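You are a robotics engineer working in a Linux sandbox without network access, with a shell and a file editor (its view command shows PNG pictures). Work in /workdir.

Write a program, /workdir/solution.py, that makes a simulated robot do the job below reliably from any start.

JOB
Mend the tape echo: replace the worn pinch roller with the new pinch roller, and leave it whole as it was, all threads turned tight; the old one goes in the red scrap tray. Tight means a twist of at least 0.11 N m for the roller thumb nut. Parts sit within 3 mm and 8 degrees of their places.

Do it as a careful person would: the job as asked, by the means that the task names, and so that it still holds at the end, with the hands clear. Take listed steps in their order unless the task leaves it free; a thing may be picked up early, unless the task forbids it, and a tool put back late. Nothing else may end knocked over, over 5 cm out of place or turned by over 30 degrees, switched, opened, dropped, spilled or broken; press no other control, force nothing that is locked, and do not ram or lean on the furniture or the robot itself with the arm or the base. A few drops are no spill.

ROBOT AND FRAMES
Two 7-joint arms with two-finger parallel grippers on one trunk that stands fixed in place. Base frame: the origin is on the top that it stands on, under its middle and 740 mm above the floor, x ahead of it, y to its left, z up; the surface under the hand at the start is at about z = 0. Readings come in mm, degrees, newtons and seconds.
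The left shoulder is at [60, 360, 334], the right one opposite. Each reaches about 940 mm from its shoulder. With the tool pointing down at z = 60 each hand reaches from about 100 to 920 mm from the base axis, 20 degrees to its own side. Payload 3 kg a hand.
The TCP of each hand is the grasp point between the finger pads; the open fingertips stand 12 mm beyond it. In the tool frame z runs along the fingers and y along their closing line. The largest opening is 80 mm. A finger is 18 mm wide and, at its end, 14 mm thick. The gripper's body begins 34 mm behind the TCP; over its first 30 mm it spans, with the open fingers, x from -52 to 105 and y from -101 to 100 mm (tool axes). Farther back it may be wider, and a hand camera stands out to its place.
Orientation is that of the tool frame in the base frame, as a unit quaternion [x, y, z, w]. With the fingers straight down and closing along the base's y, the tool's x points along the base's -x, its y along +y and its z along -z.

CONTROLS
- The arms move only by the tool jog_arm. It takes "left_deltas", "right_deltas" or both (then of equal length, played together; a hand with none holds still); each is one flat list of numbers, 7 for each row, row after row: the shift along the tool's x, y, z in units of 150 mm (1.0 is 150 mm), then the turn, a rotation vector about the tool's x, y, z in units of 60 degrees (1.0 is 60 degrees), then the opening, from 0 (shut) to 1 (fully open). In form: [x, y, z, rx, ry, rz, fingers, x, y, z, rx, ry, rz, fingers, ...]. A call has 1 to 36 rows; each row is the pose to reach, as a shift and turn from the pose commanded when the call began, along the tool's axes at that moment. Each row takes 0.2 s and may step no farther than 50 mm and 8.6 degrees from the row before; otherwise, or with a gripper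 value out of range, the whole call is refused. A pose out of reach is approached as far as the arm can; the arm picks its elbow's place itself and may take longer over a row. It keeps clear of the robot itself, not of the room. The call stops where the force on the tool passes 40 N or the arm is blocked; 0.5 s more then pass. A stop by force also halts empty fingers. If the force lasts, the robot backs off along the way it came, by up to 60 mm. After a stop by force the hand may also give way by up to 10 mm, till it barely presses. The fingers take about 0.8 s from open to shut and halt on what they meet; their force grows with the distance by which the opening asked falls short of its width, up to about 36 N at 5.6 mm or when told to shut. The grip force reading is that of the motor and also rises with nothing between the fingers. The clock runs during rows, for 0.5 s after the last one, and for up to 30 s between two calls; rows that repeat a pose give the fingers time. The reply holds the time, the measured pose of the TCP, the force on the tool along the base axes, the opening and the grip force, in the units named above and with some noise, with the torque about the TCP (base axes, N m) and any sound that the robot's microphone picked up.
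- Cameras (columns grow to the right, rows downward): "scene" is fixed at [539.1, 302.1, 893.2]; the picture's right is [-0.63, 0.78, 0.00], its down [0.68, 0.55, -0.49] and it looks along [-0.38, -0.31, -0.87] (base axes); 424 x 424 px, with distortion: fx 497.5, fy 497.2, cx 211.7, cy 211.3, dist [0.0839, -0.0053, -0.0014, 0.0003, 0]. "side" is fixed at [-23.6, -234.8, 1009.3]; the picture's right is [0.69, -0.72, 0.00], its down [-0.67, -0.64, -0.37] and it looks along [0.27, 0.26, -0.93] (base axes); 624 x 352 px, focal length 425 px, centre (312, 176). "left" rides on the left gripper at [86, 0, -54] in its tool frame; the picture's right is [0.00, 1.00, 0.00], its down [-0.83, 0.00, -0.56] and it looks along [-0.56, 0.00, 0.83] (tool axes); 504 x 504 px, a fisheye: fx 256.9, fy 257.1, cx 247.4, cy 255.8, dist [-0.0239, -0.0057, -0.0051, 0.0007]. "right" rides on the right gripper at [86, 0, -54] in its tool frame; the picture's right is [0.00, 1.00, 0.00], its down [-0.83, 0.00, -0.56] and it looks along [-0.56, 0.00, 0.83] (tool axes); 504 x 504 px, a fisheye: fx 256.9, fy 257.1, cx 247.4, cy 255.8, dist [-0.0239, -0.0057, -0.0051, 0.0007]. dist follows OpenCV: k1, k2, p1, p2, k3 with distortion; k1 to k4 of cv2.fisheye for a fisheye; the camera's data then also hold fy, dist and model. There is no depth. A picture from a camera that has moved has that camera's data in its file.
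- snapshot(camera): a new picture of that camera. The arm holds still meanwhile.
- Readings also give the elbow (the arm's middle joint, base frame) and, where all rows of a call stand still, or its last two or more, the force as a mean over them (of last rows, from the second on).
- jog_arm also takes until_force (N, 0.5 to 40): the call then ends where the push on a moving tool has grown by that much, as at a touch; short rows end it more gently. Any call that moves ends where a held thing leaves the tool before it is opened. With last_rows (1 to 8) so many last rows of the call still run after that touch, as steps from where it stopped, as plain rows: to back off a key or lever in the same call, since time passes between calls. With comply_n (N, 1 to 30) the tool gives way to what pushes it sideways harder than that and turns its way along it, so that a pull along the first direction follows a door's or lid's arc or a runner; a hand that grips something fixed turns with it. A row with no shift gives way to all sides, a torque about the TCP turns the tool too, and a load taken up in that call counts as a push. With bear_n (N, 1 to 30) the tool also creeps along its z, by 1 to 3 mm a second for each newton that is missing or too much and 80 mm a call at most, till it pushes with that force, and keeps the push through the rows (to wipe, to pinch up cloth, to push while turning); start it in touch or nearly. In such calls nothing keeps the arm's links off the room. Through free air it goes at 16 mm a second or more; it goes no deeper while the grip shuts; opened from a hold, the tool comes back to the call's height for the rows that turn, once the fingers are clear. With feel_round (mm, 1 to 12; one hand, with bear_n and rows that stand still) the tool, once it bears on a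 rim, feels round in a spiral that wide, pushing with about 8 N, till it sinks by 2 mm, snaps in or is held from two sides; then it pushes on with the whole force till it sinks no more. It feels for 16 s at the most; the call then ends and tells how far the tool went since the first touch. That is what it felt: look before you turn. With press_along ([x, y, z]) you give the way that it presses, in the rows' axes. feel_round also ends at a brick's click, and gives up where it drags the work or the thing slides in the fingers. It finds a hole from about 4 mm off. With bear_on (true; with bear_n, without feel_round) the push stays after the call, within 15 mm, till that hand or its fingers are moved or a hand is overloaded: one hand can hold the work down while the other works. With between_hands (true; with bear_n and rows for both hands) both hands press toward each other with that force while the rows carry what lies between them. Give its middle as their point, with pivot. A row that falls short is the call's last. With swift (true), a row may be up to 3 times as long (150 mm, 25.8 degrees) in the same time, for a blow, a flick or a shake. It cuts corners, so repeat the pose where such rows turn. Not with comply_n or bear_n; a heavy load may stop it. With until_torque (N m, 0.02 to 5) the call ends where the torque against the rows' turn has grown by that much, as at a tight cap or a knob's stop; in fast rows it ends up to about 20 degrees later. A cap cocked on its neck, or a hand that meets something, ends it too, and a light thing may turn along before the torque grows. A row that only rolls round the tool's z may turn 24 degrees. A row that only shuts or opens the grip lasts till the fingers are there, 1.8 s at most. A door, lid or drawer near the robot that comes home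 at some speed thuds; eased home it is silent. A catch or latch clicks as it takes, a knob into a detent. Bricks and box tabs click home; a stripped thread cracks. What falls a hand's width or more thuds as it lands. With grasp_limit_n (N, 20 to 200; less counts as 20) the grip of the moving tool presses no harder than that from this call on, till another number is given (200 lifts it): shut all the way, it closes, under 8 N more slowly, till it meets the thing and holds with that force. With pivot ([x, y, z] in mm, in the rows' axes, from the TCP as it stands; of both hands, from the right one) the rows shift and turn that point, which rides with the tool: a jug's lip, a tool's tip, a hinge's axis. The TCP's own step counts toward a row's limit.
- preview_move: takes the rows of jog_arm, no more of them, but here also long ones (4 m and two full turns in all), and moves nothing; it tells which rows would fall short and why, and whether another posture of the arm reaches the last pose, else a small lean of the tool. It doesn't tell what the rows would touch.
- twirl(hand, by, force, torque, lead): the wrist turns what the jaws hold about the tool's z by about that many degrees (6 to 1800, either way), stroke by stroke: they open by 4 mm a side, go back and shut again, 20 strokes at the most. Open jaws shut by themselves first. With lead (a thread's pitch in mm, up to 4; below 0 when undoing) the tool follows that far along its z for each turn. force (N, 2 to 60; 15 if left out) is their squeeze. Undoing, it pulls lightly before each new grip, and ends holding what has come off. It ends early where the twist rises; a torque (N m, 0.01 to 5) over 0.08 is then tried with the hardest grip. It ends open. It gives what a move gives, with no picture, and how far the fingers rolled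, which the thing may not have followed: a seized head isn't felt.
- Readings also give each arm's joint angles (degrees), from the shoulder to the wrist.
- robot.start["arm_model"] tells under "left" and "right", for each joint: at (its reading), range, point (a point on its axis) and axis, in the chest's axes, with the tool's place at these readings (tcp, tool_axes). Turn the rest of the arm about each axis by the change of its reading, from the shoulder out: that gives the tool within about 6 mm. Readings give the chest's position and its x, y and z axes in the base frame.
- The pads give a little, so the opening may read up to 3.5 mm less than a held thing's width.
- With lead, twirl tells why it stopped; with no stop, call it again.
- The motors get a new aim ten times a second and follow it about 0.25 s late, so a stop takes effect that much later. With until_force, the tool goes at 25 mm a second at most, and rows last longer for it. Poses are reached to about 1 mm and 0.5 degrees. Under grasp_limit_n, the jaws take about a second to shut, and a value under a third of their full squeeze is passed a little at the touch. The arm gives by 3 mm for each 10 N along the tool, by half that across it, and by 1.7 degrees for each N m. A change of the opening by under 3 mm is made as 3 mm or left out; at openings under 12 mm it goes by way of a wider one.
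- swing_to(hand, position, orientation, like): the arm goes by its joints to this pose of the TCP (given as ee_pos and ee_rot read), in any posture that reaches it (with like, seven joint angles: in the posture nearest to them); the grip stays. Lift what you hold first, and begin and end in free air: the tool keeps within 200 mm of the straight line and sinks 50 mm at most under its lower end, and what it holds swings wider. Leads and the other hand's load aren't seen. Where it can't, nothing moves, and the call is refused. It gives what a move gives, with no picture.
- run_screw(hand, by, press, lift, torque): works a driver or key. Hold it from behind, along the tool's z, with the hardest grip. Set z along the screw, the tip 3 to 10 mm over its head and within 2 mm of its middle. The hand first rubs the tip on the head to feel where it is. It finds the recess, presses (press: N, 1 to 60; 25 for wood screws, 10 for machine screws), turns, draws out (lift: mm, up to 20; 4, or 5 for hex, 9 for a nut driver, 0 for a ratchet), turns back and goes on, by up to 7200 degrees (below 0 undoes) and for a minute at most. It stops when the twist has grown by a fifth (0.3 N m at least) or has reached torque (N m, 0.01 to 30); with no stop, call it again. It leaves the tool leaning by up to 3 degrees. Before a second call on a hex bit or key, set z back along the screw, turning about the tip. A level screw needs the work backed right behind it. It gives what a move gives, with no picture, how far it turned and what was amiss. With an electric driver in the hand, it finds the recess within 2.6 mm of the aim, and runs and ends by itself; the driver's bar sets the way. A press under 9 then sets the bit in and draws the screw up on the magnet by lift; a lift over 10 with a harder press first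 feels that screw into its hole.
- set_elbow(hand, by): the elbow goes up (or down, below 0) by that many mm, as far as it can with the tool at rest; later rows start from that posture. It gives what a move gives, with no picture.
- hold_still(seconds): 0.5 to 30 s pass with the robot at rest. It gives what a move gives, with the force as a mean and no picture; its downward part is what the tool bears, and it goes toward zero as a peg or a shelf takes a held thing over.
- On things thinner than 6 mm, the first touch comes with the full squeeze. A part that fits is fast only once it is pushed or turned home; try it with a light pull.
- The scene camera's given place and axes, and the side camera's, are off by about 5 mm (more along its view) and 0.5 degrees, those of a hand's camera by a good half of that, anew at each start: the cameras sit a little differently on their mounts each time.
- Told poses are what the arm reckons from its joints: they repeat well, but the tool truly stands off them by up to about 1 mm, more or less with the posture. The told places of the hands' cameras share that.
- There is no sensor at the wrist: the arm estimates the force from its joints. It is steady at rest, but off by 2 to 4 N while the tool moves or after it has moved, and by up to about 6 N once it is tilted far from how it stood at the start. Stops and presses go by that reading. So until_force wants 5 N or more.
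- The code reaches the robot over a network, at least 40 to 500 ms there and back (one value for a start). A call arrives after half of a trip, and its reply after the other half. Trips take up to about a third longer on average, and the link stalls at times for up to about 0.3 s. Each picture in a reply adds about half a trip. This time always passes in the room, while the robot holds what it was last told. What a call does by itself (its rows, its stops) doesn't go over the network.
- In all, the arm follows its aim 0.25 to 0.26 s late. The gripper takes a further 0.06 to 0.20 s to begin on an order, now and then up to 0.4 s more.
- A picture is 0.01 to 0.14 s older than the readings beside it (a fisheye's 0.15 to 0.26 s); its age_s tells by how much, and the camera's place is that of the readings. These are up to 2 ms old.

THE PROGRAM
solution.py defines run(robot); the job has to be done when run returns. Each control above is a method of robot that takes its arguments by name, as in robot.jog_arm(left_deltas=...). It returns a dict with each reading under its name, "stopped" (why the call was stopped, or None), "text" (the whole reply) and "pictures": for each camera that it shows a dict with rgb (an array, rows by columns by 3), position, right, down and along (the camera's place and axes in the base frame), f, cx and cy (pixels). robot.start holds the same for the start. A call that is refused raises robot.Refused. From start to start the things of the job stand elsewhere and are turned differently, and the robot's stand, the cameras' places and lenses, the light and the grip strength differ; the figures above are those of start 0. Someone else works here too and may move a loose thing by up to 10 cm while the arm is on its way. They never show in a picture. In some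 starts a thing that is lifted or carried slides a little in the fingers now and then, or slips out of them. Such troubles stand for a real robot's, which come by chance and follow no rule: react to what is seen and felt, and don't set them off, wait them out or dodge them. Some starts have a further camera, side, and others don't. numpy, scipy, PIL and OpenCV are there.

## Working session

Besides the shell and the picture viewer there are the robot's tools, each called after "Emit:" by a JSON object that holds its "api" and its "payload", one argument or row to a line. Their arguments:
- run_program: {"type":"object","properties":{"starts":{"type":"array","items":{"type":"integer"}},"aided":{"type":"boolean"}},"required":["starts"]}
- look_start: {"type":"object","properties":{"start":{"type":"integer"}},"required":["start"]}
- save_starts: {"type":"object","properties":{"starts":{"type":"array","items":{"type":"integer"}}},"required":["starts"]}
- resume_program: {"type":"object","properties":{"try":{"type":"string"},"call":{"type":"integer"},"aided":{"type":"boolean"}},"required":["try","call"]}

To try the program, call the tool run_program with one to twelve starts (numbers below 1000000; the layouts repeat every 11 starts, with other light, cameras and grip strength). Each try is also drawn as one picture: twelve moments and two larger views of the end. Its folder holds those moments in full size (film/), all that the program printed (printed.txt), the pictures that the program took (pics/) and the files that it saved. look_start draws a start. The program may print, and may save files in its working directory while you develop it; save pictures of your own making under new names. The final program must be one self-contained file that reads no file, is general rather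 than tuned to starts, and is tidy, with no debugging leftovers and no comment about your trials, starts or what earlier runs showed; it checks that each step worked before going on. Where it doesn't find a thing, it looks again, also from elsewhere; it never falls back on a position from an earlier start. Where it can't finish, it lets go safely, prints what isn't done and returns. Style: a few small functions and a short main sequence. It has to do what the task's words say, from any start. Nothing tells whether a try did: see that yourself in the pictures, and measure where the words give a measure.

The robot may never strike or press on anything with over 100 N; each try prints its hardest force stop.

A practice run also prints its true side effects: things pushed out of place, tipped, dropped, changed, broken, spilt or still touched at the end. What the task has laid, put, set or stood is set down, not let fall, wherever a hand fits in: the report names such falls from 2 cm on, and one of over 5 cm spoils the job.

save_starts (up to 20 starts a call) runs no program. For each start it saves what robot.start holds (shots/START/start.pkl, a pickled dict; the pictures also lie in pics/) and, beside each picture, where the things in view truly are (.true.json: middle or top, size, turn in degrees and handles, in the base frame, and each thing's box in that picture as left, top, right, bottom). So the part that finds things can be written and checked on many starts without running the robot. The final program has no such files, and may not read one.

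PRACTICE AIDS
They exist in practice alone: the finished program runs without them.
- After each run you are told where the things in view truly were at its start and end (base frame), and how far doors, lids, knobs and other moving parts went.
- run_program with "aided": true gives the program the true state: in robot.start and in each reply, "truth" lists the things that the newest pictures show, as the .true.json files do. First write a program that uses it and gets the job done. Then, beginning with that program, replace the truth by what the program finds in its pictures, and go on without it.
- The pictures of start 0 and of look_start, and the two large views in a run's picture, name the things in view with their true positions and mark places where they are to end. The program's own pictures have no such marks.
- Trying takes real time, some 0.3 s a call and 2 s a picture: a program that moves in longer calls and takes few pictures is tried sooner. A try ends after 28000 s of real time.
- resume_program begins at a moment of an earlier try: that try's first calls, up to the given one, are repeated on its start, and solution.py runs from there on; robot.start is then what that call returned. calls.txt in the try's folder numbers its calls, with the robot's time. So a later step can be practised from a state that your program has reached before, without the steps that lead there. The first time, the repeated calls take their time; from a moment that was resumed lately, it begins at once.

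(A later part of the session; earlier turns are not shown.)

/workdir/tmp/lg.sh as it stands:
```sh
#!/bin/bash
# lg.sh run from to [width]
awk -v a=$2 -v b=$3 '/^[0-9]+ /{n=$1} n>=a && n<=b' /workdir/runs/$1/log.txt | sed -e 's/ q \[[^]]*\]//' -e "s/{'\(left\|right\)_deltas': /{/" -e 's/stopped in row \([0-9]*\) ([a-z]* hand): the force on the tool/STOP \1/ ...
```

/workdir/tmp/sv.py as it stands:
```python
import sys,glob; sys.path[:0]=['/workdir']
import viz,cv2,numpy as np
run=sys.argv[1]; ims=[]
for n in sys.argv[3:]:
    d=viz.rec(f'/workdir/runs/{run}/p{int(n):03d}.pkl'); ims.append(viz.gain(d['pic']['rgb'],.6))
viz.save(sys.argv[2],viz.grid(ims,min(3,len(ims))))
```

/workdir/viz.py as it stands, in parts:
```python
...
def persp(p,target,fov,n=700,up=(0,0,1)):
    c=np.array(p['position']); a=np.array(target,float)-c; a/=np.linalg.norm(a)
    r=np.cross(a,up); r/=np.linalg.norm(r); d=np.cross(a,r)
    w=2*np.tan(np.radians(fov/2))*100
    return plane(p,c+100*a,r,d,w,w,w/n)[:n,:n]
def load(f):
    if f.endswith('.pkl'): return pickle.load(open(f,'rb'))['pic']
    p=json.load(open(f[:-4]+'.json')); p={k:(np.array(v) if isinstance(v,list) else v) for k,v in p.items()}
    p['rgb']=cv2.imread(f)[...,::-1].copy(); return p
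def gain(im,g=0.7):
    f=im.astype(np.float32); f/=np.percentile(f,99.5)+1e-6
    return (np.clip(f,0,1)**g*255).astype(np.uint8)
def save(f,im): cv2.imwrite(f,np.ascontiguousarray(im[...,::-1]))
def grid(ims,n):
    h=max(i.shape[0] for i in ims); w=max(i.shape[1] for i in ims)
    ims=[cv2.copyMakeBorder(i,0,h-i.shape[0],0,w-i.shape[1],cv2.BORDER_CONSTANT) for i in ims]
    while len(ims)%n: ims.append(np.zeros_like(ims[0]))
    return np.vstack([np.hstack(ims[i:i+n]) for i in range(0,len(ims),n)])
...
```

View /workdir/tmp/a.png

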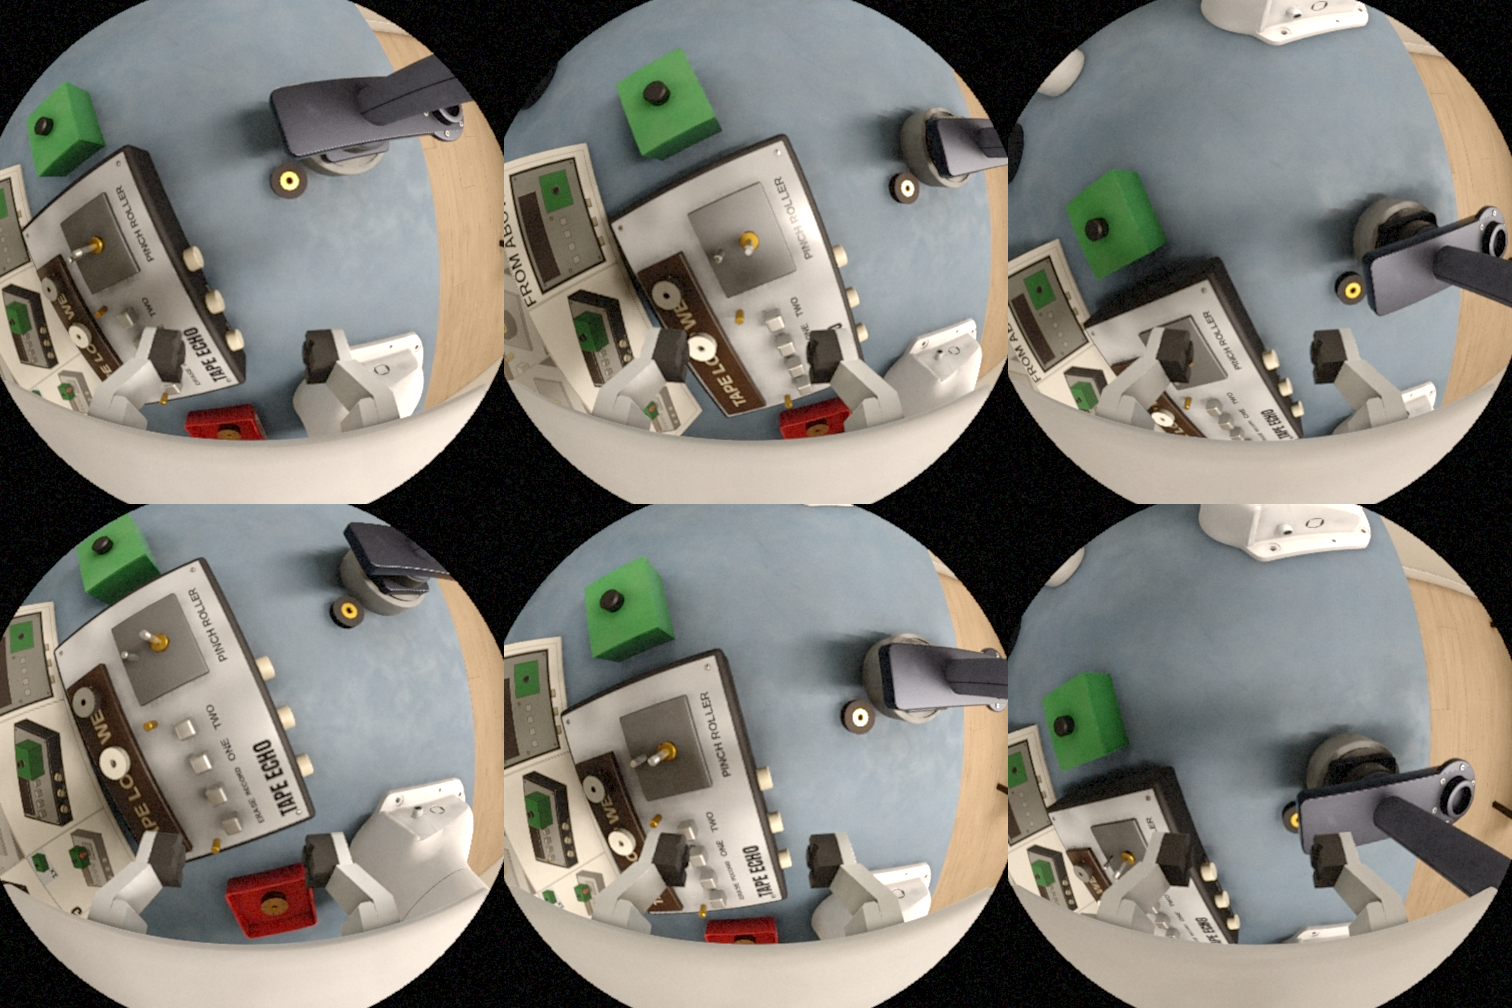

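```bash
cd /workdir; tmp/lg.sh 016_start77 495 512 330 | grep -E "LEG|snap|RESULT"; grep -E "T (echo|leaflet|tray|hood|washer)" runs/016_start77/log.txt | tail -8;  ls runs/016_start77/p5[0-3]*; python tmp/sv.py 016_start77 tmp/a.png $(ls runs/016_start77/p5[0-3]*.pkl | sed 's/.*p\([0-9]*\).pkl/\1/' | head -6)
```

```text
503 snap left find>find ('find', 'thumb nut', array([ 262.2, -139.3, 72. , -12.7, 180. , 0. ]), array([ 173.7, -134.4, 0. , -12.8, 0. , 0. ]))
 LEG thumb nut seat left cost 3.31 [ 262.6 -139.1 89.1 -92. -45. ] [ 257.9 -138.2 89.1 -92. 45. ] [ 257.9 -138.2 78. 0. 89.9 -3.1] 0.8s
508 snap left take>find>find ('find', 'thumb nut', array([ 262.6, -139.1, 72. , -12.7, 179. , 4.7]), array([ 173.7, -134.4, 0. , -12.8, 0. , 0. ]))
      T hood [412.0, -286.0, 62.0] yaw -105.0 tilt 1 [23.0, 101.0]
      T hood [180.0, -135.0, 165.0] yaw -105.0 tilt 0 [126.0, 204.0]
      T hood [181.0, -135.0, 165.0] yaw -105.0 tilt 0 [127.0, 204.0]
      T hood [181.0, -136.0, 165.0] yaw -105.0 tilt 0 [126.0, 204.0]
      T hood [180.0, -136.0, 110.0] yaw -106.0 tilt 0 [71.0, 149.0]
      T hood [179.0, -137.0, 106.0] yaw -106.0 tilt 0 [67.0, 145.0]
      T hood [180.0, -137.0, 106.0] yaw -105.0 tilt 0 [67.0, 145.0]
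      T hood [181.0, -136.0, 101.0] yaw -103.0 tilt 0 [62.0, 139.0]
runs/016_start77/p503.pkl
runs/016_start77/p508.pkl
runs/016_start77/p524.pkl
runs/016_start77/p529.pkl
```

View /workdir/tmp/a.png

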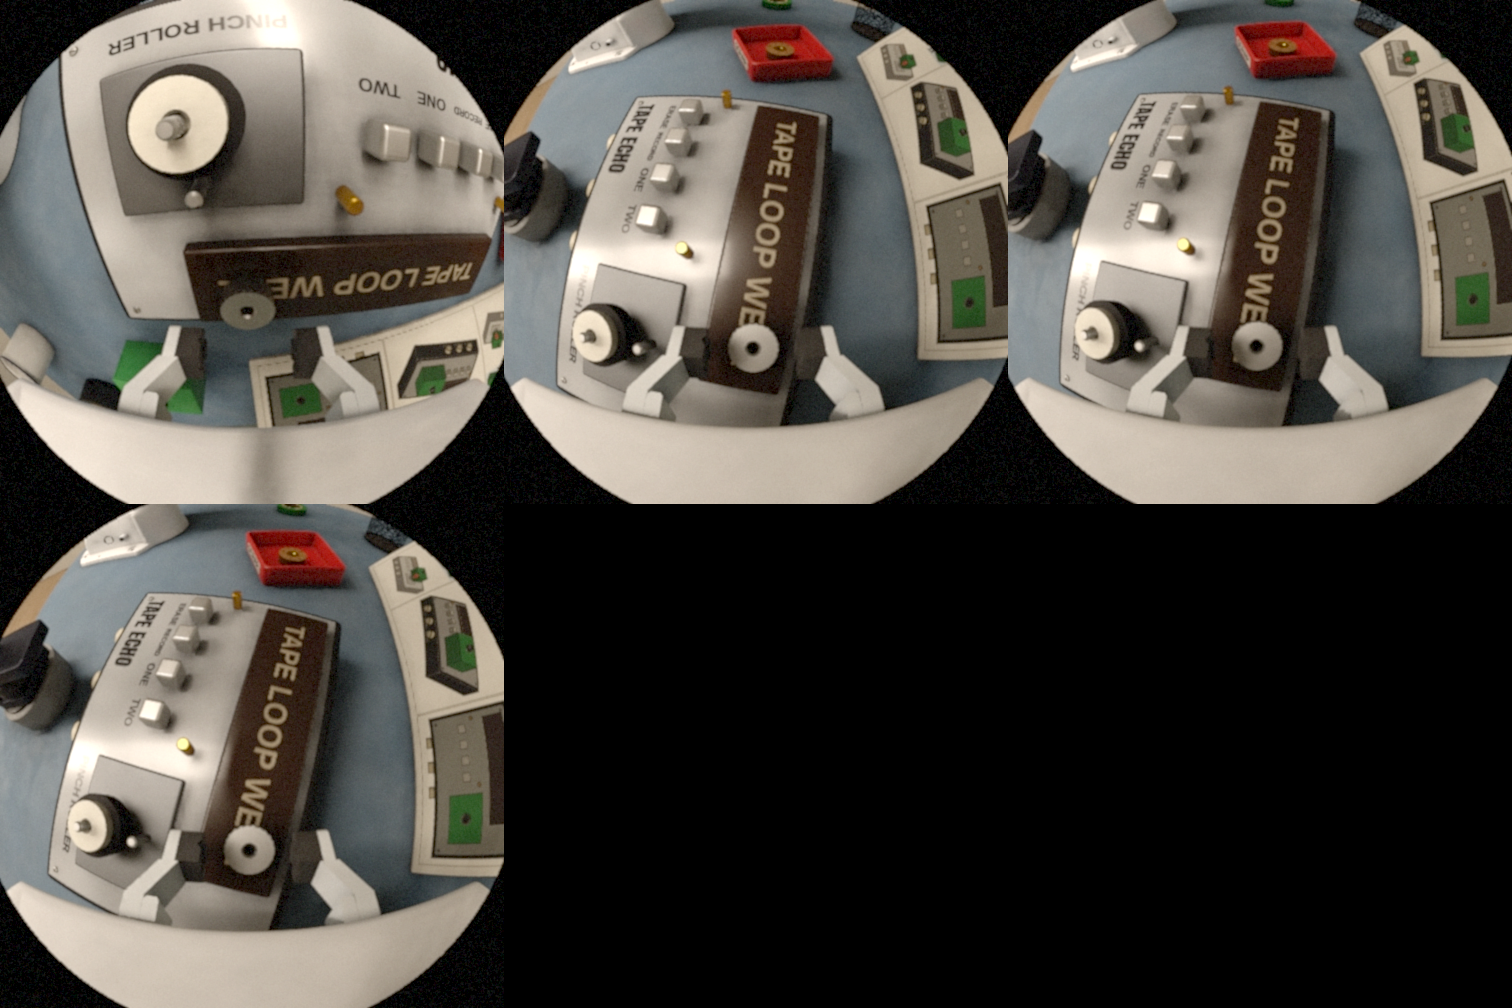

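```bash
cd /workdir; tmp/lg.sh 016_start79 156 260 170 | grep -vE "preview|views_round|make_way" | cut -c1-170 | head -70
```

```text
156 t435 take>grip r {2} [254.9 38.1 105.1] y4.2 p-0.0 op 25.3 g 36.0 F [1.2, -1.4, -0.1] 
 T washer [256.0, 38.0, 96.0] yaw -87.0 tilt 0 [92.0, 100.0]
 DROP washer row 8 of 9
157 t438 put r {9} [330.1 121.4 99.3] y3.7 p0.1 op 38.2 g 0.0 F [0.6, -1.0, 0.3] 
 T washer [288.0, 85.0, 71.0] yaw -143.0 tilt 22 [60.0, 81.0]
158 t439 put>grip r {2} [330.1 120.9 99.3] y3.7 p-0.1 op 0.0 g 26.6 F [0.5, -0.5, 0.3] 
159 t440 let_go>grip r {2} [330.2 120.8 100.4] y3.7 p-0.1 op 40.0 g 0.2 F [0.7, -0.3, -0.3] 
160 t441 let_go r {3} [330. 121.4 122.5] y3.7 p-0.1 op 40.0 g 0.1 F [0.6, -1.2, -0.4] 
161 t442 let_go>lift_elbow set_e r {'by': 300} [330.1 121.5 122.3] y3.7 p-0.2 op 40.0 g 0.0 F [0.6, -1.3, -0.5] 
 SEARCH washer [330.1 121.2 72. 5.7 0. 0. ]
 T insulating tape [330.0, 600.0, 10.0] yaw -76.0 tilt 0 [0.0, 19.0]
 M tape echo 2 views 30000 score 0.77 [256. 38.3 0. 6. 0. 0. ] err [ 0.1 0.3 0. -0. ] tilt 0 2.7s
 M washer 2 views 30009 score 0.90 [287. 86.6 68. -48.4 0. 0. ] err [-1. 1.6 1. 0. ] tilt 22 1.2s
 M washer 2 views 40000 score 1.07 [287.3 84.6 64.4 49.8 -19.4 1.8] err [-0.7 -0.4 -2.6 0. ] tilt 22 1.5s
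 RESULT washer right [-0.7 -0.4 -2.6] lean 20 true [288.0, 85.0, 71.0] 22
 LEG washer aside right cost 5.61 [287.3 84.6 77.3 84. 0. ] [330.8 121.6 85.5 72. 0. ] [330.8 121.6 72. 6. 0. 0. ] 1.1s
179 t465 take>reach>travel r {1} [403.2 252. 200. ] y60.7 p-19.9 op 40.0 g 0.0 F [-0.3, -0.9, 0.6] 
180 t468 take>reach>travel r {12} [287.9 84.7 144.9] y83.8 p0.0 op 40.0 g 0.1 F [1.3, -0.2, 1.5] 
181 t471 take>reach>lower r {10, uf: 12} [287. 84.5 100. ] y83.9 p0.1 op 40.0 g 0.0 F [0.3, -0.3, 1.5] 
182 snap right take>find>find ('find', 'washer', array([287.3, 84.6, 64.4, 49.8, -19.4, 1.8]), array([256. , 38.3, 0. , 6. , 0. , 0. ]))
 M washer 1 views 169 score 0.77 [287.8 86.3 64.4 49.8 -22.5 3.4] err [-0.2 1.3 -2.6 0. ] tilt 22 0.1s
183 t472 take>reach>lower r {1, uf: 12} [287.6 86.6 99.8] y83.9 p0.2 op 40.0 g 0.1 F [0.6, -0.9, 1.4] 
184 t474 take>lower r {5, uf: 12} [287.3 86.3 84.1] y84.1 p-0.1 op 40.0 g 0.1 F [1.5, -0.7, 1.7] STOP 5 changed by as much as was asked
185 t475 take>let_go>grip r {2} [287.4 86.2 84. ] y84.1 p-0.5 op 40.0 g 0.1 F [1.6, -0.6, 1.7] 
186 t476 take>let_go r {3} [287.4 85.5 106.3] y84.1 p-0.4 op 40.0 g 0.1 F [1.1, -0.8, 1.6] 
187 t477 take>let_go>lift_elbow set_e r {'by': 300} [287.8 85.5 106.3] y84.1 p-0.4 op 40.0 g 0.0 F [1.7, -1.1, 2.1] 
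 SEARCH washer [287.8 86.3 64.4 49.8 -22.5 3.4]
 M tape echo 2 views 30000 score 0.75 [255.8 38.2 0. 6. 0. 0. ] err [-0.1 0.2 0. 0. ] tilt 0 2.5s
 M washer 2 views 30009 score 0.71 [288. 85.1 62. 54.7 0. 0. ] err [ 0. 0.1 -5. 0. ] tilt 22 <<<< 1.3s
 M washer 2 views 40000 score 0.89 [287.7 84.7 65.2 17.5 -22.1 -0.3] err [-0.3 -0.3 -1.8 0. ] tilt 22 1.6s
 RESULT washer right [-0.3 -0.3 -1.8] lean 22 true [288.0, 85.0, 71.0] 22
 LEG washer aside right cost 5.66 [287.7 84.7 78. 92. 0. ] [330.5 121.5 85.5 72. 0. ] [330.5 121.5 72. 6. 0. 0. ] 1.1s
205 t501 take>reach>travel r {1} [356.2 219.9 200.1] y62.9 p-20.0 op 40.0 g 0.0 F [0.5, -1.3, 0.7] 
206 t504 take>reach>travel r {10} [287.7 84.8 144.6] y92.1 p-0.3 op 40.0 g 0.0 F [1.5, 0.3, -0.1] 
207 t506 take>reach>lower r {9, uf: 12} [288.5 84.9 100.4] y92.1 p0.2 op 40.0 g 0.1 F [1.4, -0.8, 0.3] 
208 snap right take>find>find ('find', 'washer', array([287.7, 84.7, 65.2, 17.5, -22.1, -0.3]), array([255.8, 38.2, 0. , 6. , 0. , 0. ]))
 M washer 1 views 169 score 0.89 [287.7 85.8 65.2 17.5 -21. 4.3] err [-0.3 0.8 -1.8 0. ] tilt 22 0.1s
209 t508 take>reach>lower r {1, uf: 12} [287.6 85.7 100.3] y92.1 p0.2 op 40.0 g 0.0 F [1.4, -1.2, 0.3] 
210 t510 take>lower r {5, uf: 12} [287.9 85.4 84.2] y91.9 p-0.0 op 40.0 g 0.4 F [0.6, 0.1, -0.4] STOP 5 changed by as much as was asked
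211 t511 take>let_go>grip r {2} [287.9 85.4 84.2] y92.1 p0.1 op 40.0 g 0.1 F [0.5, 0.2, 0.1] 
 T washer [288.0, 85.0, 71.0] yaw -144.0 tilt 21 [60.0, 81.0]
212 t512 take>let_go r {3} [287.2 85.8 106.3] y92.1 p0.2 op 40.0 g 0.1 F [0.5, -0.3, -0.8] 
213 t513 take>let_go>lift_elbow set_e r {'by': 300} [287.1 86. 106.4] y92.1 p0.2 op 40.0 g 0.0 F [0.4, -0.4, -0.6] 
 SEARCH washer [287.7 85.8 65.2 17.5 -21. 4.3]
 M tape echo 2 views 30000 score 0.75 [255.8 38. 0. 6. 0. 0. ] err [-0.1 -0.1 0. 0. ] tilt 0 2.6s
 M washer 2 views 30009 score 0.65 [337.9 60.2 84. 165.8 0. 0. ] err [ 49.9 -24.8 17. 0. ] tilt 21 <<<< 1.3s
 M washer 2 views 40000 score 0.74 [287.9 84.7 64.8 -16.3 -18.8 0.4] err [-0.1 -0.3 -2.2 0. ] tilt 21 1.5s
 RESULT washer right [-0.1 -0.3 -2.2] lean 19 true [288.0, 85.0, 71.0] 21
 LEG washer aside right cost 5.61 [287.9 84.7 77.8 88. 0. ] [330.5 121.3 85.5 72. 0. ] [330.5 121.3 72. 6. 0. 0. ] 1.0s
231 t536 take>reach>travel r {1} [355.6 219.3 200.1] y63.0 p-20.0 op 40.0 g 0.1 F [1.4, -0.3, 0.6] 
232 t539 take>reach>travel r {10} [288.4 84.9 145.3] y88.1 p0.1 op 40.0 g 0.1 F [1.9, -1.0, -0.4] 
233 t541 take>reach>lower r {9, uf: 12} [288.1 85. 100.9] y88.1 p0.0 op 40.0 g 0.1 F [1.6, -1.9, 0.1] 
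234 snap right take>find>find ('find', 'washer', array([287.9, 84.7, 64.8, -16.3, -18.8, 0.4]), array([255.8, 38. , 0. , 6. , 0. , 0. ]))
 M washer 1 views 169 score 0.84 [288. 85.8 64.8 -16.3 -21.1 4.4] err [ 0. 0.8 -2.2 0. ] tilt 21 0.1s
235 t542 take>reach>lower r {1, uf: 12} [288. 86.4 99.6] y88.1 p0.0 op 40.0 g 0.0 F [1.6, -1.7, 0.0] 
236 t544 take>lower r {5, uf: 12} [288. 85.7 84.2] y87.9 p-0.0 op 40.0 g 0.1 F [0.7, -1.2, 0.5] STOP 5 changed by as much as was asked
237 t546 take>let_go>grip r {2} [288. 85.7 84.2] y87.9 p-0.0 op 40.0 g 0.0 F [0.7, -1.3, 0.6] 
238 t547 take>let_go r {3} [287.7 85.6 106.7] y87.9 p-0.0 op 40.0 g 0.1 F [1.6, -0.3, -1.3] 
239 t548 take>let_go>lift_elbow set_e r {'by': 300} [287.7 85.7 106.6] y87.9 p-0.0 op 40.0 g 0.0 F [1.6, -0.2, -1.3] 
 SEARCH washer [288. 85.8 64.8 -16.3 -21.1 4.4]
 M tape echo 2 views 30000 score 0.75 [256.1 38.1 0. 6. 0. 0. ] err [ 0.1 -0. 0. -0. ] tilt 0 2.2s
 M washer 2 views 30009 score 0.64 [338.2 60.2 84. -10.4 0. 0. ] err [ 50.2 -24.8 17. 0. ] tilt 21 <<<< 1.2s
 M washer 2 views 40000 score 0.72 [285.8 86.7 74. 79.5 7.6 -17.6] err [-2.2 1.7 7. 0. ] tilt 21 <<<< 1.5s
 RESULT washer WRONG [-2.2 1.7 7. ] lean 19 true [288.0, 85.0, 71.0] 21
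 M washer 4 views 36 score 1.19 [288. 85. 67. 4.3 -20.1 3.1] err [-0. 0. 0. 0.] tilt 21 0.5s
 LEG washer aside right cost 5.39 [288. 85. 79.9 24. 0. ] [330.8 121.3 85.5 48. 0. ] [330.8 121.3 72. 6. 0. 0. ] 1.0s
257 t570 take>reach>travel r {1} [355.9 219.7 199.4] y62.8 p-19.9 op 40.0 g 0.0 F [-0.3, -2.1, -0.8] 
258 t573 take>reach>travel r {10} [287.8 84.9 145.1] y23.8 p-0.2 op 40.0 g 0.1 F [1.0, -0.7, 0.1] 
259 t576 take>reach>lower r {9, uf: 12} [288. 84.9 102.1] y24.2 p0.1 op 40.0 g 0.0 F [1.6, -2.5, 0.6] 
260 snap right take>find>find ('find', 'washer', array([288. , 85. , 67. , 4.3, -20.1, 3.1]), array([256.1, 38.1, 0. , 6. , 0. , 0. ]))
```

```bash
cd /workdir; tmp/lg.sh 016_start70 169 250 170 | grep -vE "preview|views_round|make_way" | cut -c1-170 | head -50
```

```text
169 t479 unscrew twirl r {'by': -1800, 'lead': -1.0, 'force': 30} [265.6 0.3 126.1] y-104.4 p-0.2 op 23.6 g 29.1 F [-0.5, 0.6, -1.2] {'fingers rolled': -370.0} it has com
 T thumb nut [266.0, 0.0, 118.0] yaw -15.0 tilt 0 [112.0, 124.0]
 DROP thumb nut row 11 of 36
170 t482 put r {13} [291.6 12.8 137.7] y173.2 p-0.2 op 35.6 g 0.1 F [0.7, 1.5, 0.3] 
 T thumb nut [299.0, 44.0, 72.0] yaw -78.0 tilt 157 [62.0, 83.0]
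171 t484 put>grip r {2} [291.6 13. 137.7] y173.7 p-0.0 op 0.0 g 22.6 F [-0.5, 1.5, 0.7] 
172 t485 let_go>grip r {2} [291.6 12.9 137.7] y173.7 p-0.0 op 38.0 g 0.0 F [-0.6, 1.7, 0.7] 
173 t486 let_go r {3} [291.6 12.8 164.1] y173.7 p-0.3 op 38.0 g 0.0 F [-0.3, 2.8, -2.0] 
174 t487 let_go>lift_elbow set_e r {'by': 300} [291.8 12.9 164.1] y173.7 p-0.3 op 38.0 g 0.0 F [0.2, 2.6, -1.6] 
 SEARCH thumb nut [291.6 12.9 72. 15.3 0. 0. ]
 M tape echo 2 views 30000 score 0.74 [266.1 0.7 0. 15.5 0. 0. ] err [0.5 0.2 0. 0.5] tilt 0 2.5s
 M thumb nut 2 views 30018 score 0.69 [264.6 3.5 101. 17.8 0. 0. ] err [-34.4 -40.5 35. 0. ] tilt 157 <<<< 1.2s
 M thumb nut 2 views 40000 score 0.77 [265.7 2.4 98.4 50.9 -14.3 -17. ] err [-33.3 -41.6 32.4 0. ] tilt 157 <<<< 1.7s
 RESULT thumb nut WRONG [-33.3 -41.6 32.4] lean 22 true [299.0, 44.0, 72.0] 157
 M thumb nut 4 views 36 score 0.89 [299.7 43.5 66. 2.4 -7.9 18.9] err [ 0.7 -0.5 0. 0. ] tilt 157 0.5s
 LEG thumb nut aside right cost 1.42 [299.7 43.5 81.2 20. -15. ] [342.1 37.3 85.5 20. 0. ] [342.1 37.3 72. 15.5 0. 0. ] 0.9s
192 t514 take>reach>travel r {1} [370.4 141.4 200.6] y58.1 p-20.1 op 38.0 g 0.0 F [0.1, -0.7, -1.4] 
193 t517 take>reach>travel r {9} [300.5 43.4 145. ] y20.0 p-14.6 op 38.0 g 0.1 F [-0.5, 1.6, -0.3] 
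194 t519 take>reach>lower r {8, uf: 12} [299.7 43.5 107.1] y20.0 p-14.7 op 38.0 g 0.1 F [0.1, 0.7, 1.9] 
195 snap right take>find>find ('find', 'thumb nut', array([299.7, 43.5, 66. , 2.4, -7.9, 18.9]), array([266.1, 0.7, 0. , 15.5, 0. , 0. ]))
 M thumb nut 1 views 169 score 0.77 [299.1 43.8 66. 2.4 -7.2 22.2] err [ 0.1 -0.2 0. 0. ] tilt 157 0.1s
196 t521 take>reach>lower r {1, uf: 12} [299.1 44.2 107.3] y20.0 p-15.1 op 38.0 g 0.2 F [-0.6, 0.5, 0.4] 
197 t522 take>lower r {6, uf: 12} [299.4 43.9 92.4] y20.0 p-15.2 op 38.0 g 0.1 F [-1.0, -0.3, 0.7] STOP 6 changed by as much as was asked
198 t524 take>lower r {3, uf: 12} [299.2 44.2 92.4] y20.1 p-15.2 op 38.0 g 0.1 F [-0.3, 0.8, 0.8] STOP 3 changed by as much as was asked
199 t525 take>let_go>grip r {2} [298.9 43.4 92.6] y20.0 p-15.2 op 38.0 g 0.0 F [1.5, 1.4, -0.3] 
200 t526 take>let_go r {3} [298.3 43.5 118.7] y20.0 p-15.2 op 38.0 g 0.1 F [-1.3, -0.9, -1.9] 
201 t528 take>let_go>lift_elbow set_e r {'by': 300} [298.4 43.6 118.5] y20.0 p-15.2 op 38.0 g 0.0 F [-1.5, -0.6, -1.8] 
 SEARCH thumb nut [299.1 43.8 66. 2.4 -7.2 22.2]
 M tape echo 2 views 30000 score 0.78 [266.3 -0.1 0. 15.4 0. 0. ] err [ 0.7 -0.6 0. 0.4] tilt 0 2.7s
 M thumb nut 2 views 30018 score 0.64 [264.9 5.5 101. 16.2 0. 0. ] err [-34.1 -38.5 35. 0. ] tilt 157 <<<< 1.2s
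 M thumb nut 2 views 40000 score 0.75 [265.5 3.1 97.8 -41. -27.2 -6.4] err [-33.5 -40.9 31.8 0. ] tilt 157 <<<< 1.6s
 RESULT thumb nut WRONG [-33.5 -40.9 31.8] lean 28 true [299.0, 44.0, 72.0] 157
 M thumb nut 4 views 36 score 0.82 [299.6 43.5 66. -1.9 -6.7 20.5] err [ 0.6 -0.5 0. 0. ] tilt 157 0.4s
 LEG thumb nut aside right cost 1.28 [299.6 43.5 81.2 16. -15. ] [342.3 36.5 85.5 16. 0. ] [342.3 36.5 72. 15.4 0. 0. ] 0.8s
219 t552 take>reach>travel r {1} [375.5 172.9 199.8] y59.4 p-20.0 op 38.0 g 0.0 F [-0.6, 0.2, 0.6] 
220 t555 take>reach>travel r {10} [299.6 43.7 145.1] y15.6 p-14.8 op 38.0 g 0.1 F [0.8, 1.3, 0.3] 
221 t557 take>reach>lower r {8, uf: 12} [299.5 43.9 107.8] y16.4 p-15.0 op 38.0 g 0.1 F [-0.2, 1.9, 1.3] 
222 snap right take>find>find ('find', 'thumb nut', array([299.6, 43.5, 66. , -1.9, -6.7, 20.5]), array([266.3, -0.1, 0. , 15.4, 0. , 0. ]))
 M thumb nut 1 views 169 score 0.75 [299.2 43.6 66. -1.9 -6.4 22. ] err [ 0.2 -0.4 0. 0. ] tilt 157 0.1s
223 t559 take>reach>lower r {1, uf: 12} [299.4 44. 107.9] y16.4 p-15.0 op 38.0 g 0.1 F [-0.3, 2.0, 1.5] 
224 t561 take>lower r {6, uf: 12} [299.3 43.7 92. ] y15.9 p-15.1 op 38.0 g 0.1 F [-1.7, 2.1, 2.2] STOP 6 changed by as much as was asked
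225 t562 take>lower r {3, uf: 12} [299.3 43.9 92. ] y15.9 p-15.1 op 37.8 g 0.1 F [-0.1, 1.4, 0.2] STOP 2 changed by as much as was asked
226 t563 take>let_go>grip r {2} [299.3 43.9 92. ] y15.8 p-15.0 op 38.0 g 0.0 F [-0.7, 1.4, 0.7] 
227 t565 take>let_go r {3} [298.6 43.3 118.2] y15.8 p-15.0 op 38.0 g 0.1 F [-0.5, 2.3, -1.5] 
228 t566 take>let_go>lift_elbow set_e r {'by': 300} [298.7 43.5 118.2] y15.8 p-15.0 op 38.0 g 0.0 F [-0.6, 2.1, -1.6] 
 SEARCH thumb nut [299.2 43.6 66. -1.9 -6.4 22. ]
 M tape echo 2 views 30000 score 0.77 [266.2 0.1 0. 15.4 0. 0. ] err [ 0.6 -0.4 0. 0.4] tilt 0 2.3s
 M thumb nut 2 views 30018 score 0.63 [273.4 0.4 101. 21.4 0. 0. ] err [-25.6 -43.6 35. 0. ] tilt 157 <<<< 1.2s
 M thumb nut 2 views 40000 score 0.76 [265.2 3.4 97.6 -48. -22.3 -2.3] err [-33.8 -40.6 31.6 0. ] tilt 157 <<<< 1.5s
 RESULT thumb nut WRONG [-33.8 -40.6 31.6] lean 22 true [299.0, 44.0, 72.0] 157
```

```bash
cd /workdir; cat > tmp/cases.py <<'E'
import sys; sys.path[:0]=['/workdir','/workdir/tmp']
import pickle,numpy as np,re
I=pickle.load(open('/workdir/tmp/index.pkl','rb'))
cases=[];cur=None
for r in I:
    n=r['note']
    if n and n[0]=='search' and len(n)>4 and any('views_round' in w for w in r['who']):
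        key=(r['run'],n[1],tuple(np.round(n[2],2)))
        if cur is None or cur['key']!=key: cur=dict(key=key,run=r['run'],name=n[1],places=n[4],recs=[]); cases.append(cur)
        cur['recs'].append(r)
    else: cur=None
out=[];seen={}
for c in cases:
    T=[r['T'][c['name']] for r in c['recs'] if c['name'] in r['T']]
    if not T or c['name']=='tape echo': continue
    c['t']=T[-1]; k=(c['run'],c['name'],tuple(np.round(np.array(T[-1]['centre'])/8)))
    seen[k]=seen.get(k,0)+1
    if seen[k]<=2: out.append(c)
pickle.dump(out,open('/workdir/tmp/cases.pkl','wb'))
from collections import Counter
print(len(cases),len(out),Counter((c['name'],len(c['recs'])) for c in out))
for i,c in enumerate(out):
    if c['name']=='hood' and c['t']['tilt']>3: print(i,c['run'],c['t'],[r['f'][-7:-4] for r in c['recs']])
E
python tmp/cases.py
```

```text
351 131 Counter({('hood', 4): 79, ('worn roller', 4): 8, ('washer', 1): 7, ('washer', 4): 7, ('hood', 2): 6, ('thumb nut', 4): 6, ('new roller', 4): 5, ('hood', 5): 4, ('new roller', 2): 2, ('thumb nut', 2): 2, ('hood', 3): 2, ('thumb nut', 1): 2, ('hood', 1): 1})
13 016_start70 {'name': 'green roller hood', 'centre': [475.0, -235.0, 38.0], 'size': [91.0, 75.0, 77.0], 'yaw': 36.0, 'tilt': 90, 'foot_top_z': [0.0, 75.0]} ['089', '093', '097', '101']
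14 016_start70 {'name': 'green roller hood', 'centre': [476.0, -236.0, 38.0], 'size': [91.0, 75.0, 77.0], 'yaw': 36.0, 'tilt': 90, 'foot_top_z': [0.0, 75.0]} ['112', '116', '120', '124']
19 016_start71 {'name': 'green roller hood', 'centre': [276.0, -90.0, 110.0], 'size': [91.0, 75.0, 77.0], 'yaw': -96.0, 'tilt': 90, 'foot_top_z': [72.0, 147.0]} ['074', '078', '082', '086']
20 016_start71 {'name': 'green roller hood', 'centre': [276.0, -90.0, 110.0], 'size': [91.0, 75.0, 77.0], 'yaw': -96.0, 'tilt': 90, 'foot_top_z': [72.0, 147.0]} ['108', '112', '116', '120']
21 016_start71 {'name': 'green roller hood', 'centre': [269.0, -93.0, 110.0], 'size': [91.0, 75.0, 77.0], 'yaw': -103.0, 'tilt': 90, 'foot_top_z': [72.0, 147.0]} ['280', '284', '288', '292']
22 016_start72 {'name': 'green roller hood', 'centre': [257.0, -295.0, 39.0], 'size': [91.0, 75.0, 77.0], 'yaw': -10.0, 'tilt': 153, 'foot_top_z': [-16.0, 94.0]} ['034', '039', '043', '050']
23 016_start72 {'name': 'green roller hood', 'centre': [259.0, -296.0, 39.0], 'size': [91.0, 75.0, 77.0], 'yaw': -9.0, 'tilt': 153, 'foot_top_z': [-16.0, 94.0]} ['068', '076', '080', '085']
24 016_start72 {'name': 'green roller hood', 'centre': [261.0, -298.0, 39.0], 'size': [91.0, 75.0, 77.0], 'yaw': -9.0, 'tilt': 153, 'foot_top_z': [-16.0, 94.0]} ['138', '146', '150', '155']
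25 016_start72 {'name': 'green roller hood', 'centre': [262.0, -299.0, 39.0], 'size': [91.0, 75.0, 77.0], 'yaw': -9.0, 'tilt': 153, 'foot_top_z': [-16.0, 94.0]} ['173', '181', '185', '190']
26 016_start72 {'name': 'green roller hood', 'centre': [264.0, -300.0, 39.0], 'size': [91.0, 75.0, 77.0], 'yaw': -9.0, 'tilt': 153, 'foot_top_z': [-16.0, 94.0]} ['210', '218', '222', '227']
27 016_start72 {'name': 'green roller hood', 'centre': [297.0, -301.0, 38.0], 'size': [91.0, 75.0, 77.0], 'yaw': -10.0, 'tilt': 146, 'foot_top_z': [-15.0, 91.0]} ['245', '253', '257', '262']
28 016_start72 {'name': 'green roller hood', 'centre': [295.0, -373.0, 38.0], 'size': [91.0, 75.0, 77.0], 'yaw': -9.0, 'tilt': 90, 'foot_top_z': [0.0, 75.0]} ['303', '307', '311', '315']
29 016_start72 {'name': 'green roller hood', 'centre': [297.0, -364.0, 38.0], 'size': [91.0, 75.0, 77.0], 'yaw': -10.0, 'tilt': 90, 'foot_top_z': [0.0, 75.0]} ['336', '343', '347', '352']
30 016_start72 {'name': 'green roller hood', 'centre': [299.0, -356.0, 38.0], 'size': [91.0, 75.0, 77.0], 'yaw': -6.0, 'tilt': 90, 'foot_top_z': [0.0, 75.0]} ['373', '380', '384', '389']
31 016_start72 {'name': 'green roller hood', 'centre': [299.0, -353.0, 38.0], 'size': [91.0, 75.0, 77.0], 'yaw': -3.0, 'tilt': 90, 'foot_top_z': [0.0, 75.0]} ['409', '416', '420', '425']
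32 016_start72 {'name': 'green roller hood', 'centre': [300.0, -348.0, 38.0], 'size': [91.0, 75.0, 77.0], 'yaw': -2.0, 'tilt': 90, 'foot_top_z': [0.0, 75.0]} ['480', '487', '491', '495']
33 016_start72 {'name': 'green roller hood', 'centre': [300.0, -347.0, 38.0], 'size': [91.0, 75.0, 77.0], 'yaw': -2.0, 'tilt': 90, 'foot_top_z': [0.0, 75.0]} ['515', '522', '526', '530']
34 016_start72 {'name': 'green roller hood', 'centre': [300.0, -345.0, 38.0], 'size': [91.0, 75.0, 77.0], 'yaw': -2.0, 'tilt': 90, 'foot_top_z': [0.0, 75.0]} ['550', '557', '561', '565']
35 016_start72 {'name': 'green roller hood', 'centre': [301.0, -340.0, 38.0], 'size': [91.0, 75.0, 77.0], 'yaw': -2.0, 'tilt': 90, 'foot_top_z': [0.0, 75.0]} ['620', '627', '631', '635']
36 016_start72 {'name': 'green roller hood', 'centre': [301.0, -339.0, 38.0], 'size': [91.0, 75.0, 77.0], 'yaw': -2.0, 'tilt': 90, 'foot_top_z': [0.0, 75.0]} ['655', '662', '666', '670']
37 016_start73 {'name': 'green roller hood', 'centre': [279.0, -227.0, 107.0], 'size': [91.0, 75.0, 77.0], 'yaw': -100.0, 'tilt': 8, 'foot_top_z': [62.0, 152.0]} ['034', '038', '042', '050']
47 016_start74 {'name': 'green roller hood', 'centre': [159.0, -194.0, 38.0], 'size': [91.0, 75.0, 77.0], 'yaw': 29.0, 'tilt': 146, 'foot_top_z': [-15.0, 91.0]} ['034', '039', '043', '052']
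48 016_start74 {'name': 'green roller hood', 'centre': [160.0, -192.0, 38.0], 'size': [91.0, 75.0, 77.0], 'yaw': 29.0, 'tilt': 146, 'foot_top_z': [-15.0, 91.0]} ['067', '072', '080', '084']
49 016_start74 {'name': 'green roller hood', 'centre': [157.0, -187.0, 38.0], 'size': [91.0, 75.0, 77.0], 'yaw': 26.0, 'tilt': 146, 'foot_top_z': [-15.0, 91.0]} ['099', '104', '112', '116']
50 016_start74 {'name': 'green roller hood', 'centre': [157.0, -186.0, 38.0], 'size': [91.0, 75.0, 77.0], 'yaw': 26.0, 'tilt': 146, 'foot_top_z': [-15.0, 91.0]} ['131', '136', '144', '148']
51 016_start74 {'name': 'green roller hood', 'centre': [159.0, -159.0, 38.0], 'size': [91.0, 75.0, 77.0], 'yaw': -23.0, 'tilt': 146, 'foot_top_z': [-15.0, 91.0]} ['163', '168', '176', '180']
52 016_start74 {'name': 'green roller hood', 'centre': [168.0, -152.0, 38.0], 'size': [91.0, 75.0, 77.0], 'yaw': -24.0, 'tilt': 146, 'foot_top_z': [-15.0, 91.0]} ['203', '207', '212', '219']
53 016_start74 {'name': 'green roller hood', 'centre': [168.0, -151.0, 38.0], 'size': [91.0, 75.0, 77.0], 'yaw': -25.0, 'tilt': 146, 'foot_top_z': [-15.0, 91.0]} ['246', '250', '254', '261']
54 016_start74 {'name': 'green roller hood', 'centre': [164.0, -147.0, 38.0], 'size': [91.0, 75.0, 77.0], 'yaw': -20.0, 'tilt': 146, 'foot_top_z': [-15.0, 91.0]} ['375', '380', '388', '392']
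55 016_start74 {'name': 'green roller hood', 'centre': [163.0, -146.0, 38.0], 'size': [91.0, 75.0, 77.0], 'yaw': -19.0, 'tilt': 146, 'foot_top_z': [-15.0, 91.0]} ['416', '421', '429', '433']
56 016_start74 {'name': 'green roller hood', 'centre': [155.0, -143.0, 38.0], 'size': [91.0, 75.0, 77.0], 'yaw': -17.0, 'tilt': 146, 'foot_top_z': [-15.0, 91.0]} ['785', '790', '798', '802']
57 016_start74 {'name': 'green roller hood', 'centre': [154.0, -142.0, 38.0], 'size': [91.0, 75.0, 77.0], 'yaw': -17.0, 'tilt': 146, 'foot_top_z': [-15.0, 91.0]} ['826', '831', '839', '843']
64 016_start75 {'name': 'green roller hood', 'centre': [237.0, 253.0, 46.0], 'size': [91.0, 75.0, 77.0], 'yaw': -92.0, 'tilt': 90, 'foot_top_z': [0.0, 91.0]} ['429', '433', '437', '441']
65 016_start75 {'name': 'green roller hood', 'centre': [237.0, 253.0, 46.0], 'size': [91.0, 75.0, 77.0], 'yaw': -92.0, 'tilt': 90, 'foot_top_z': [0.0, 91.0]} ['459', '463', '470', '474']
69 016_start76 {'name': 'green roller hood', 'centre': [292.0, -159.0, 103.0], 'size': [91.0, 75.0, 77.0], 'yaw': -67.0, 'tilt': 4, 'foot_top_z': [62.0, 145.0]} ['150', '154', '158', '166']
70 016_start76 {'name': 'green roller hood', 'centre': [364.0, -451.0, 38.0], 'size': [91.0, 75.0, 77.0], 'yaw': 116.0, 'tilt': 146, 'foot_top_z': [-15.0, 91.0]} ['188', '196', '200', '204']
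71 016_start76 {'name': 'green roller hood', 'centre': [391.0, -437.0, 38.0], 'size': [91.0, 75.0, 77.0], 'yaw': 122.0, 'tilt': 146, 'foot_top_z': [-15.0, 91.0]} ['216', '220', '224', '228']
72 016_start76 {'name': 'green roller hood', 'centre': [418.0, -422.0, 38.0], 'size': [91.0, 75.0, 77.0], 'yaw': 122.0, 'tilt': 146, 'foot_top_z': [-15.0, 91.0]} ['239', '243', '247', '251']
73 016_start76 {'name': 'green roller hood', 'centre': [420.0, -422.0, 38.0], 'size': [91.0, 75.0, 77.0], 'yaw': 123.0, 'tilt': 146, 'foot_top_z': [-15.0, 91.0]} ['263', '267', '271', '275']
74 016_start76 {'name': 'green roller hood', 'centre': [422.0, -421.0, 38.0], 'size': [91.0, 75.0, 77.0], 'yaw': 123.0, 'tilt': 146, 'foot_top_z': [-15.0, 91.0]} ['287', '291', '295', '299']
75 016_start76 {'name': 'green roller hood', 'centre': [423.0, -420.0, 38.0], 'size': [91.0, 75.0, 77.0], 'yaw': 123.0, 'tilt': 146, 'foot_top_z': [-15.0, 91.0]} ['311', '315', '319', '323']
76 016_start76 {'name': 'green roller hood', 'centre': [426.0, -420.0, 38.0], 'size': [91.0, 75.0, 77.0], 'yaw': 123.0, 'tilt': 146, 'foot_top_z': [-15.0, 91.0]} ['335', '339', '343', '347']
77 016_start76 {'name': 'green roller hood', 'centre': [428.0, -420.0, 38.0], 'size': [91.0, 75.0, 77.0], 'yaw': 124.0, 'tilt': 146, 'foot_top_z': [-15.0, 91.0]} ['383', '387', '391', '395']
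78 016_start76 {'name': 'green roller hood', 'centre': [455.0, -403.0, 39.0], 'size': [91.0, 75.0, 77.0], 'yaw': 125.0, 'tilt': 154, 'foot_top_z': [-15.0, 93.0]} ['407', '411', '415', '419']
79 016_start76 {'name': 'green roller hood', 'centre': [457.0, -401.0, 39.0], 'size': [91.0, 75.0, 77.0], 'yaw': 123.0, 'tilt': 152, 'foot_top_z': [-16.0, 94.0]} ['431', '435', '439', '443']
80 016_start76 {'name': 'green roller hood', 'centre': [457.0, -382.0, 39.0], 'size': [91.0, 75.0, 77.0], 'yaw': 113.0, 'tilt': 149, 'foot_top_z': [-15.0, 92.0]} ['488', '492', '496', '500']
81 016_start76 {'name': 'green roller hood', 'centre': [458.0, -381.0, 38.0], 'size': [91.0, 75.0, 77.0], 'yaw': 112.0, 'tilt': 148, 'foot_top_z': [-15.0, 92.0]} ['512', '516', '520', '531']
82 016_start76 {'name': 'green roller hood', 'centre': [460.0, -381.0, 38.0], 'size': [91.0, 75.0, 77.0], 'yaw': 110.0, 'tilt': 147, 'foot_top_z': [-15.0, 91.0]} ['580', '584', '588', '599']
83 016_start76 {'name': 'green roller hood', 'centre': [460.0, -381.0, 38.0], 'size': [91.0, 75.0, 77.0], 'yaw': 110.0, 'tilt': 147, 'foot_top_z': [-15.0, 91.0]} ['614', '618', '622', '633']
86 016_start77 {'name': 'green roller hood', 'centre': [235.0, -187.0, 107.0], 'size': [91.0, 75.0, 77.0], 'yaw': -103.0, 'tilt': 11, 'foot_top_z': [60.0, 154.0]} ['108', '113', '121', '125']
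87 016_start77 {'name': 'green roller hood', 'centre': [235.0, -197.0, 105.0], 'size': [91.0, 75.0, 77.0], 'yaw': -104.0, 'tilt': 11, 'foot_top_z': [58.0, 152.0]} ['142', '147', '155', '159']
88 016_start77 {'name': 'green roller hood', 'centre': [235.0, -198.0, 105.0], 'size': [91.0, 75.0, 77.0], 'yaw': -104.0, 'tilt': 11, 'foot_top_z': [58.0, 152.0]} ['176', '181', '189', '193']
104 016_start80 {'name': 'green roller hood', 'centre': [281.0, -98.0, 112.0], 'size': [91.0, 75.0, 77.0], 'yaw': -125.0, 'tilt': 8, 'foot_top_z': [68.0, 157.0]} ['063', '067', '071', '075']
105 016_start80 {'name': 'green roller hood', 'centre': [298.0, -104.0, 113.0], 'size': [91.0, 75.0, 77.0], 'yaw': -120.0, 'tilt': 26, 'foot_top_z': [62.0, 164.0]} ['092', '096', '100']
108 016_start80 {'name': 'green roller hood', 'centre': [298.0, -104.0, 113.0], 'size': [91.0, 75.0, 77.0], 'yaw': -120.0, 'tilt': 26, 'foot_top_z': [62.0, 164.0]} ['104']
117 016_start81 {'name': 'green roller hood', 'centre': [426.0, -256.0, 39.0], 'size': [91.0, 75.0, 77.0], 'yaw': 166.0, 'tilt': 153, 'foot_top_z': [-16.0, 94.0]} ['067', '071', '075', '079']
118 016_start81 {'name': 'green roller hood', 'centre': [423.0, -255.0, 39.0], 'size': [91.0, 75.0, 77.0], 'yaw': 167.0, 'tilt': 153, 'foot_top_z': [-16.0, 94.0]} ['095', '103', '107', '111']
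119 016_start81 {'name': 'green roller hood', 'centre': [420.0, -255.0, 39.0], 'size': [91.0, 75.0, 77.0], 'yaw': 167.0, 'tilt': 153, 'foot_top_z': [-16.0, 94.0]} ['123', '127', '131', '135']
120 016_start81 {'name': 'green roller hood', 'centre': [419.0, -254.0, 39.0], 'size': [91.0, 75.0, 77.0], 'yaw': 167.0, 'tilt': 153, 'foot_top_z': [-16.0, 94.0]} ['149', '153', '157', '161']
121 016_start81 {'name': 'green roller hood', 'centre': [410.0, -253.0, 39.0], 'size': [91.0, 75.0, 77.0], 'yaw': 167.0, 'tilt': 153, 'foot_top_z': [-16.0, 94.0]} ['295', '299', '303', '307']
122 016_start81 {'name': 'green roller hood', 'centre': [408.0, -252.0, 39.0], 'size': [91.0, 75.0, 77.0], 'yaw': 167.0, 'tilt': 153, 'foot_top_z': [-16.0, 94.0]} ['319', '323', '327', '331']
123 016_start81 {'name': 'green roller hood', 'centre': [401.0, -252.0, 39.0], 'size': [91.0, 75.0, 77.0], 'yaw': 167.0, 'tilt': 153, 'foot_top_z': [-16.0, 94.0]} ['369', '373', '377', '381']
124 016_start81 {'name': 'green roller hood', 'centre': [400.0, -252.0, 39.0], 'size': [91.0, 75.0, 77.0], 'yaw': 166.0, 'tilt': 153, 'foot_top_z': [-16.0, 94.0]} ['395', '399', '403', '407']
125 016_start81 {'name': 'green roller hood', 'centre': [395.0, -251.0, 39.0], 'size': [91.0, 75.0, 77.0], 'yaw': 166.0, 'tilt': 153, 'foot_top_z': [-16.0, 94.0]} ['469', '473', '477', '481']
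126 016_start81 {'name': 'green roller hood', 'centre': [391.0, -250.0, 39.0], 'size': [91.0, 75.0, 77.0], 'yaw': 164.0, 'tilt': 153, 'foot_top_z': [-16.0, 94.0]} ['493', '497', '501', '505']
127 016_start81 {'name': 'green roller hood', 'centre': [386.0, -249.0, 39.0], 'size': [91.0, 75.0, 77.0], 'yaw': 164.0, 'tilt': 153, 'foot_top_z': [-16.0, 94.0]} ['545', '549', '553', '557']
128 016_start81 {'name': 'green roller hood', 'centre': [383.0, -249.0, 39.0], 'size': [91.0, 75.0, 77.0], 'yaw': 163.0, 'tilt': 153, 'foot_top_z': [-16.0, 94.0]} ['571', '575', '579', '583']
129 016_start81 {'name': 'green roller hood', 'centre': [412.0, -244.0, 39.0], 'size': [91.0, 75.0, 77.0], 'yaw': -154.0, 'tilt': 153, 'foot_top_z': [-16.0, 94.0]} ['595', '599', '603', '607']
130 016_start81 {'name': 'green roller hood', 'centre': [415.0, -240.0, 39.0], 'size': [91.0, 75.0, 77.0], 'yaw': -154.0, 'tilt': 153, 'foot_top_z': [-16.0, 94.0]} ['619', '623', '627', '631']
```

```bash
cd /workdir; cat > tmp/crop.py <<'E'
import sys; sys.path[:0]=['/workdir','/workdir/tmp']
import pickle,numpy as np,viz
C=pickle.load(open('/workdir/tmp/cases.pkl','rb')); ims=[]
for i in sys.argv[2:]:
    c=C[int(i)]
    for r in c['recs'][:4]:
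        ims.append(viz.gain(viz.persp(viz.rec(r['f'])['pic'],c['t']['centre'],42 if c['name']=='hood' else 25,300),.6))
viz.save(sys.argv[1],viz.grid(ims,4))
E
python tmp/crop.py tmp/a.png 13 22 47 64
```

```text
(no output)
```

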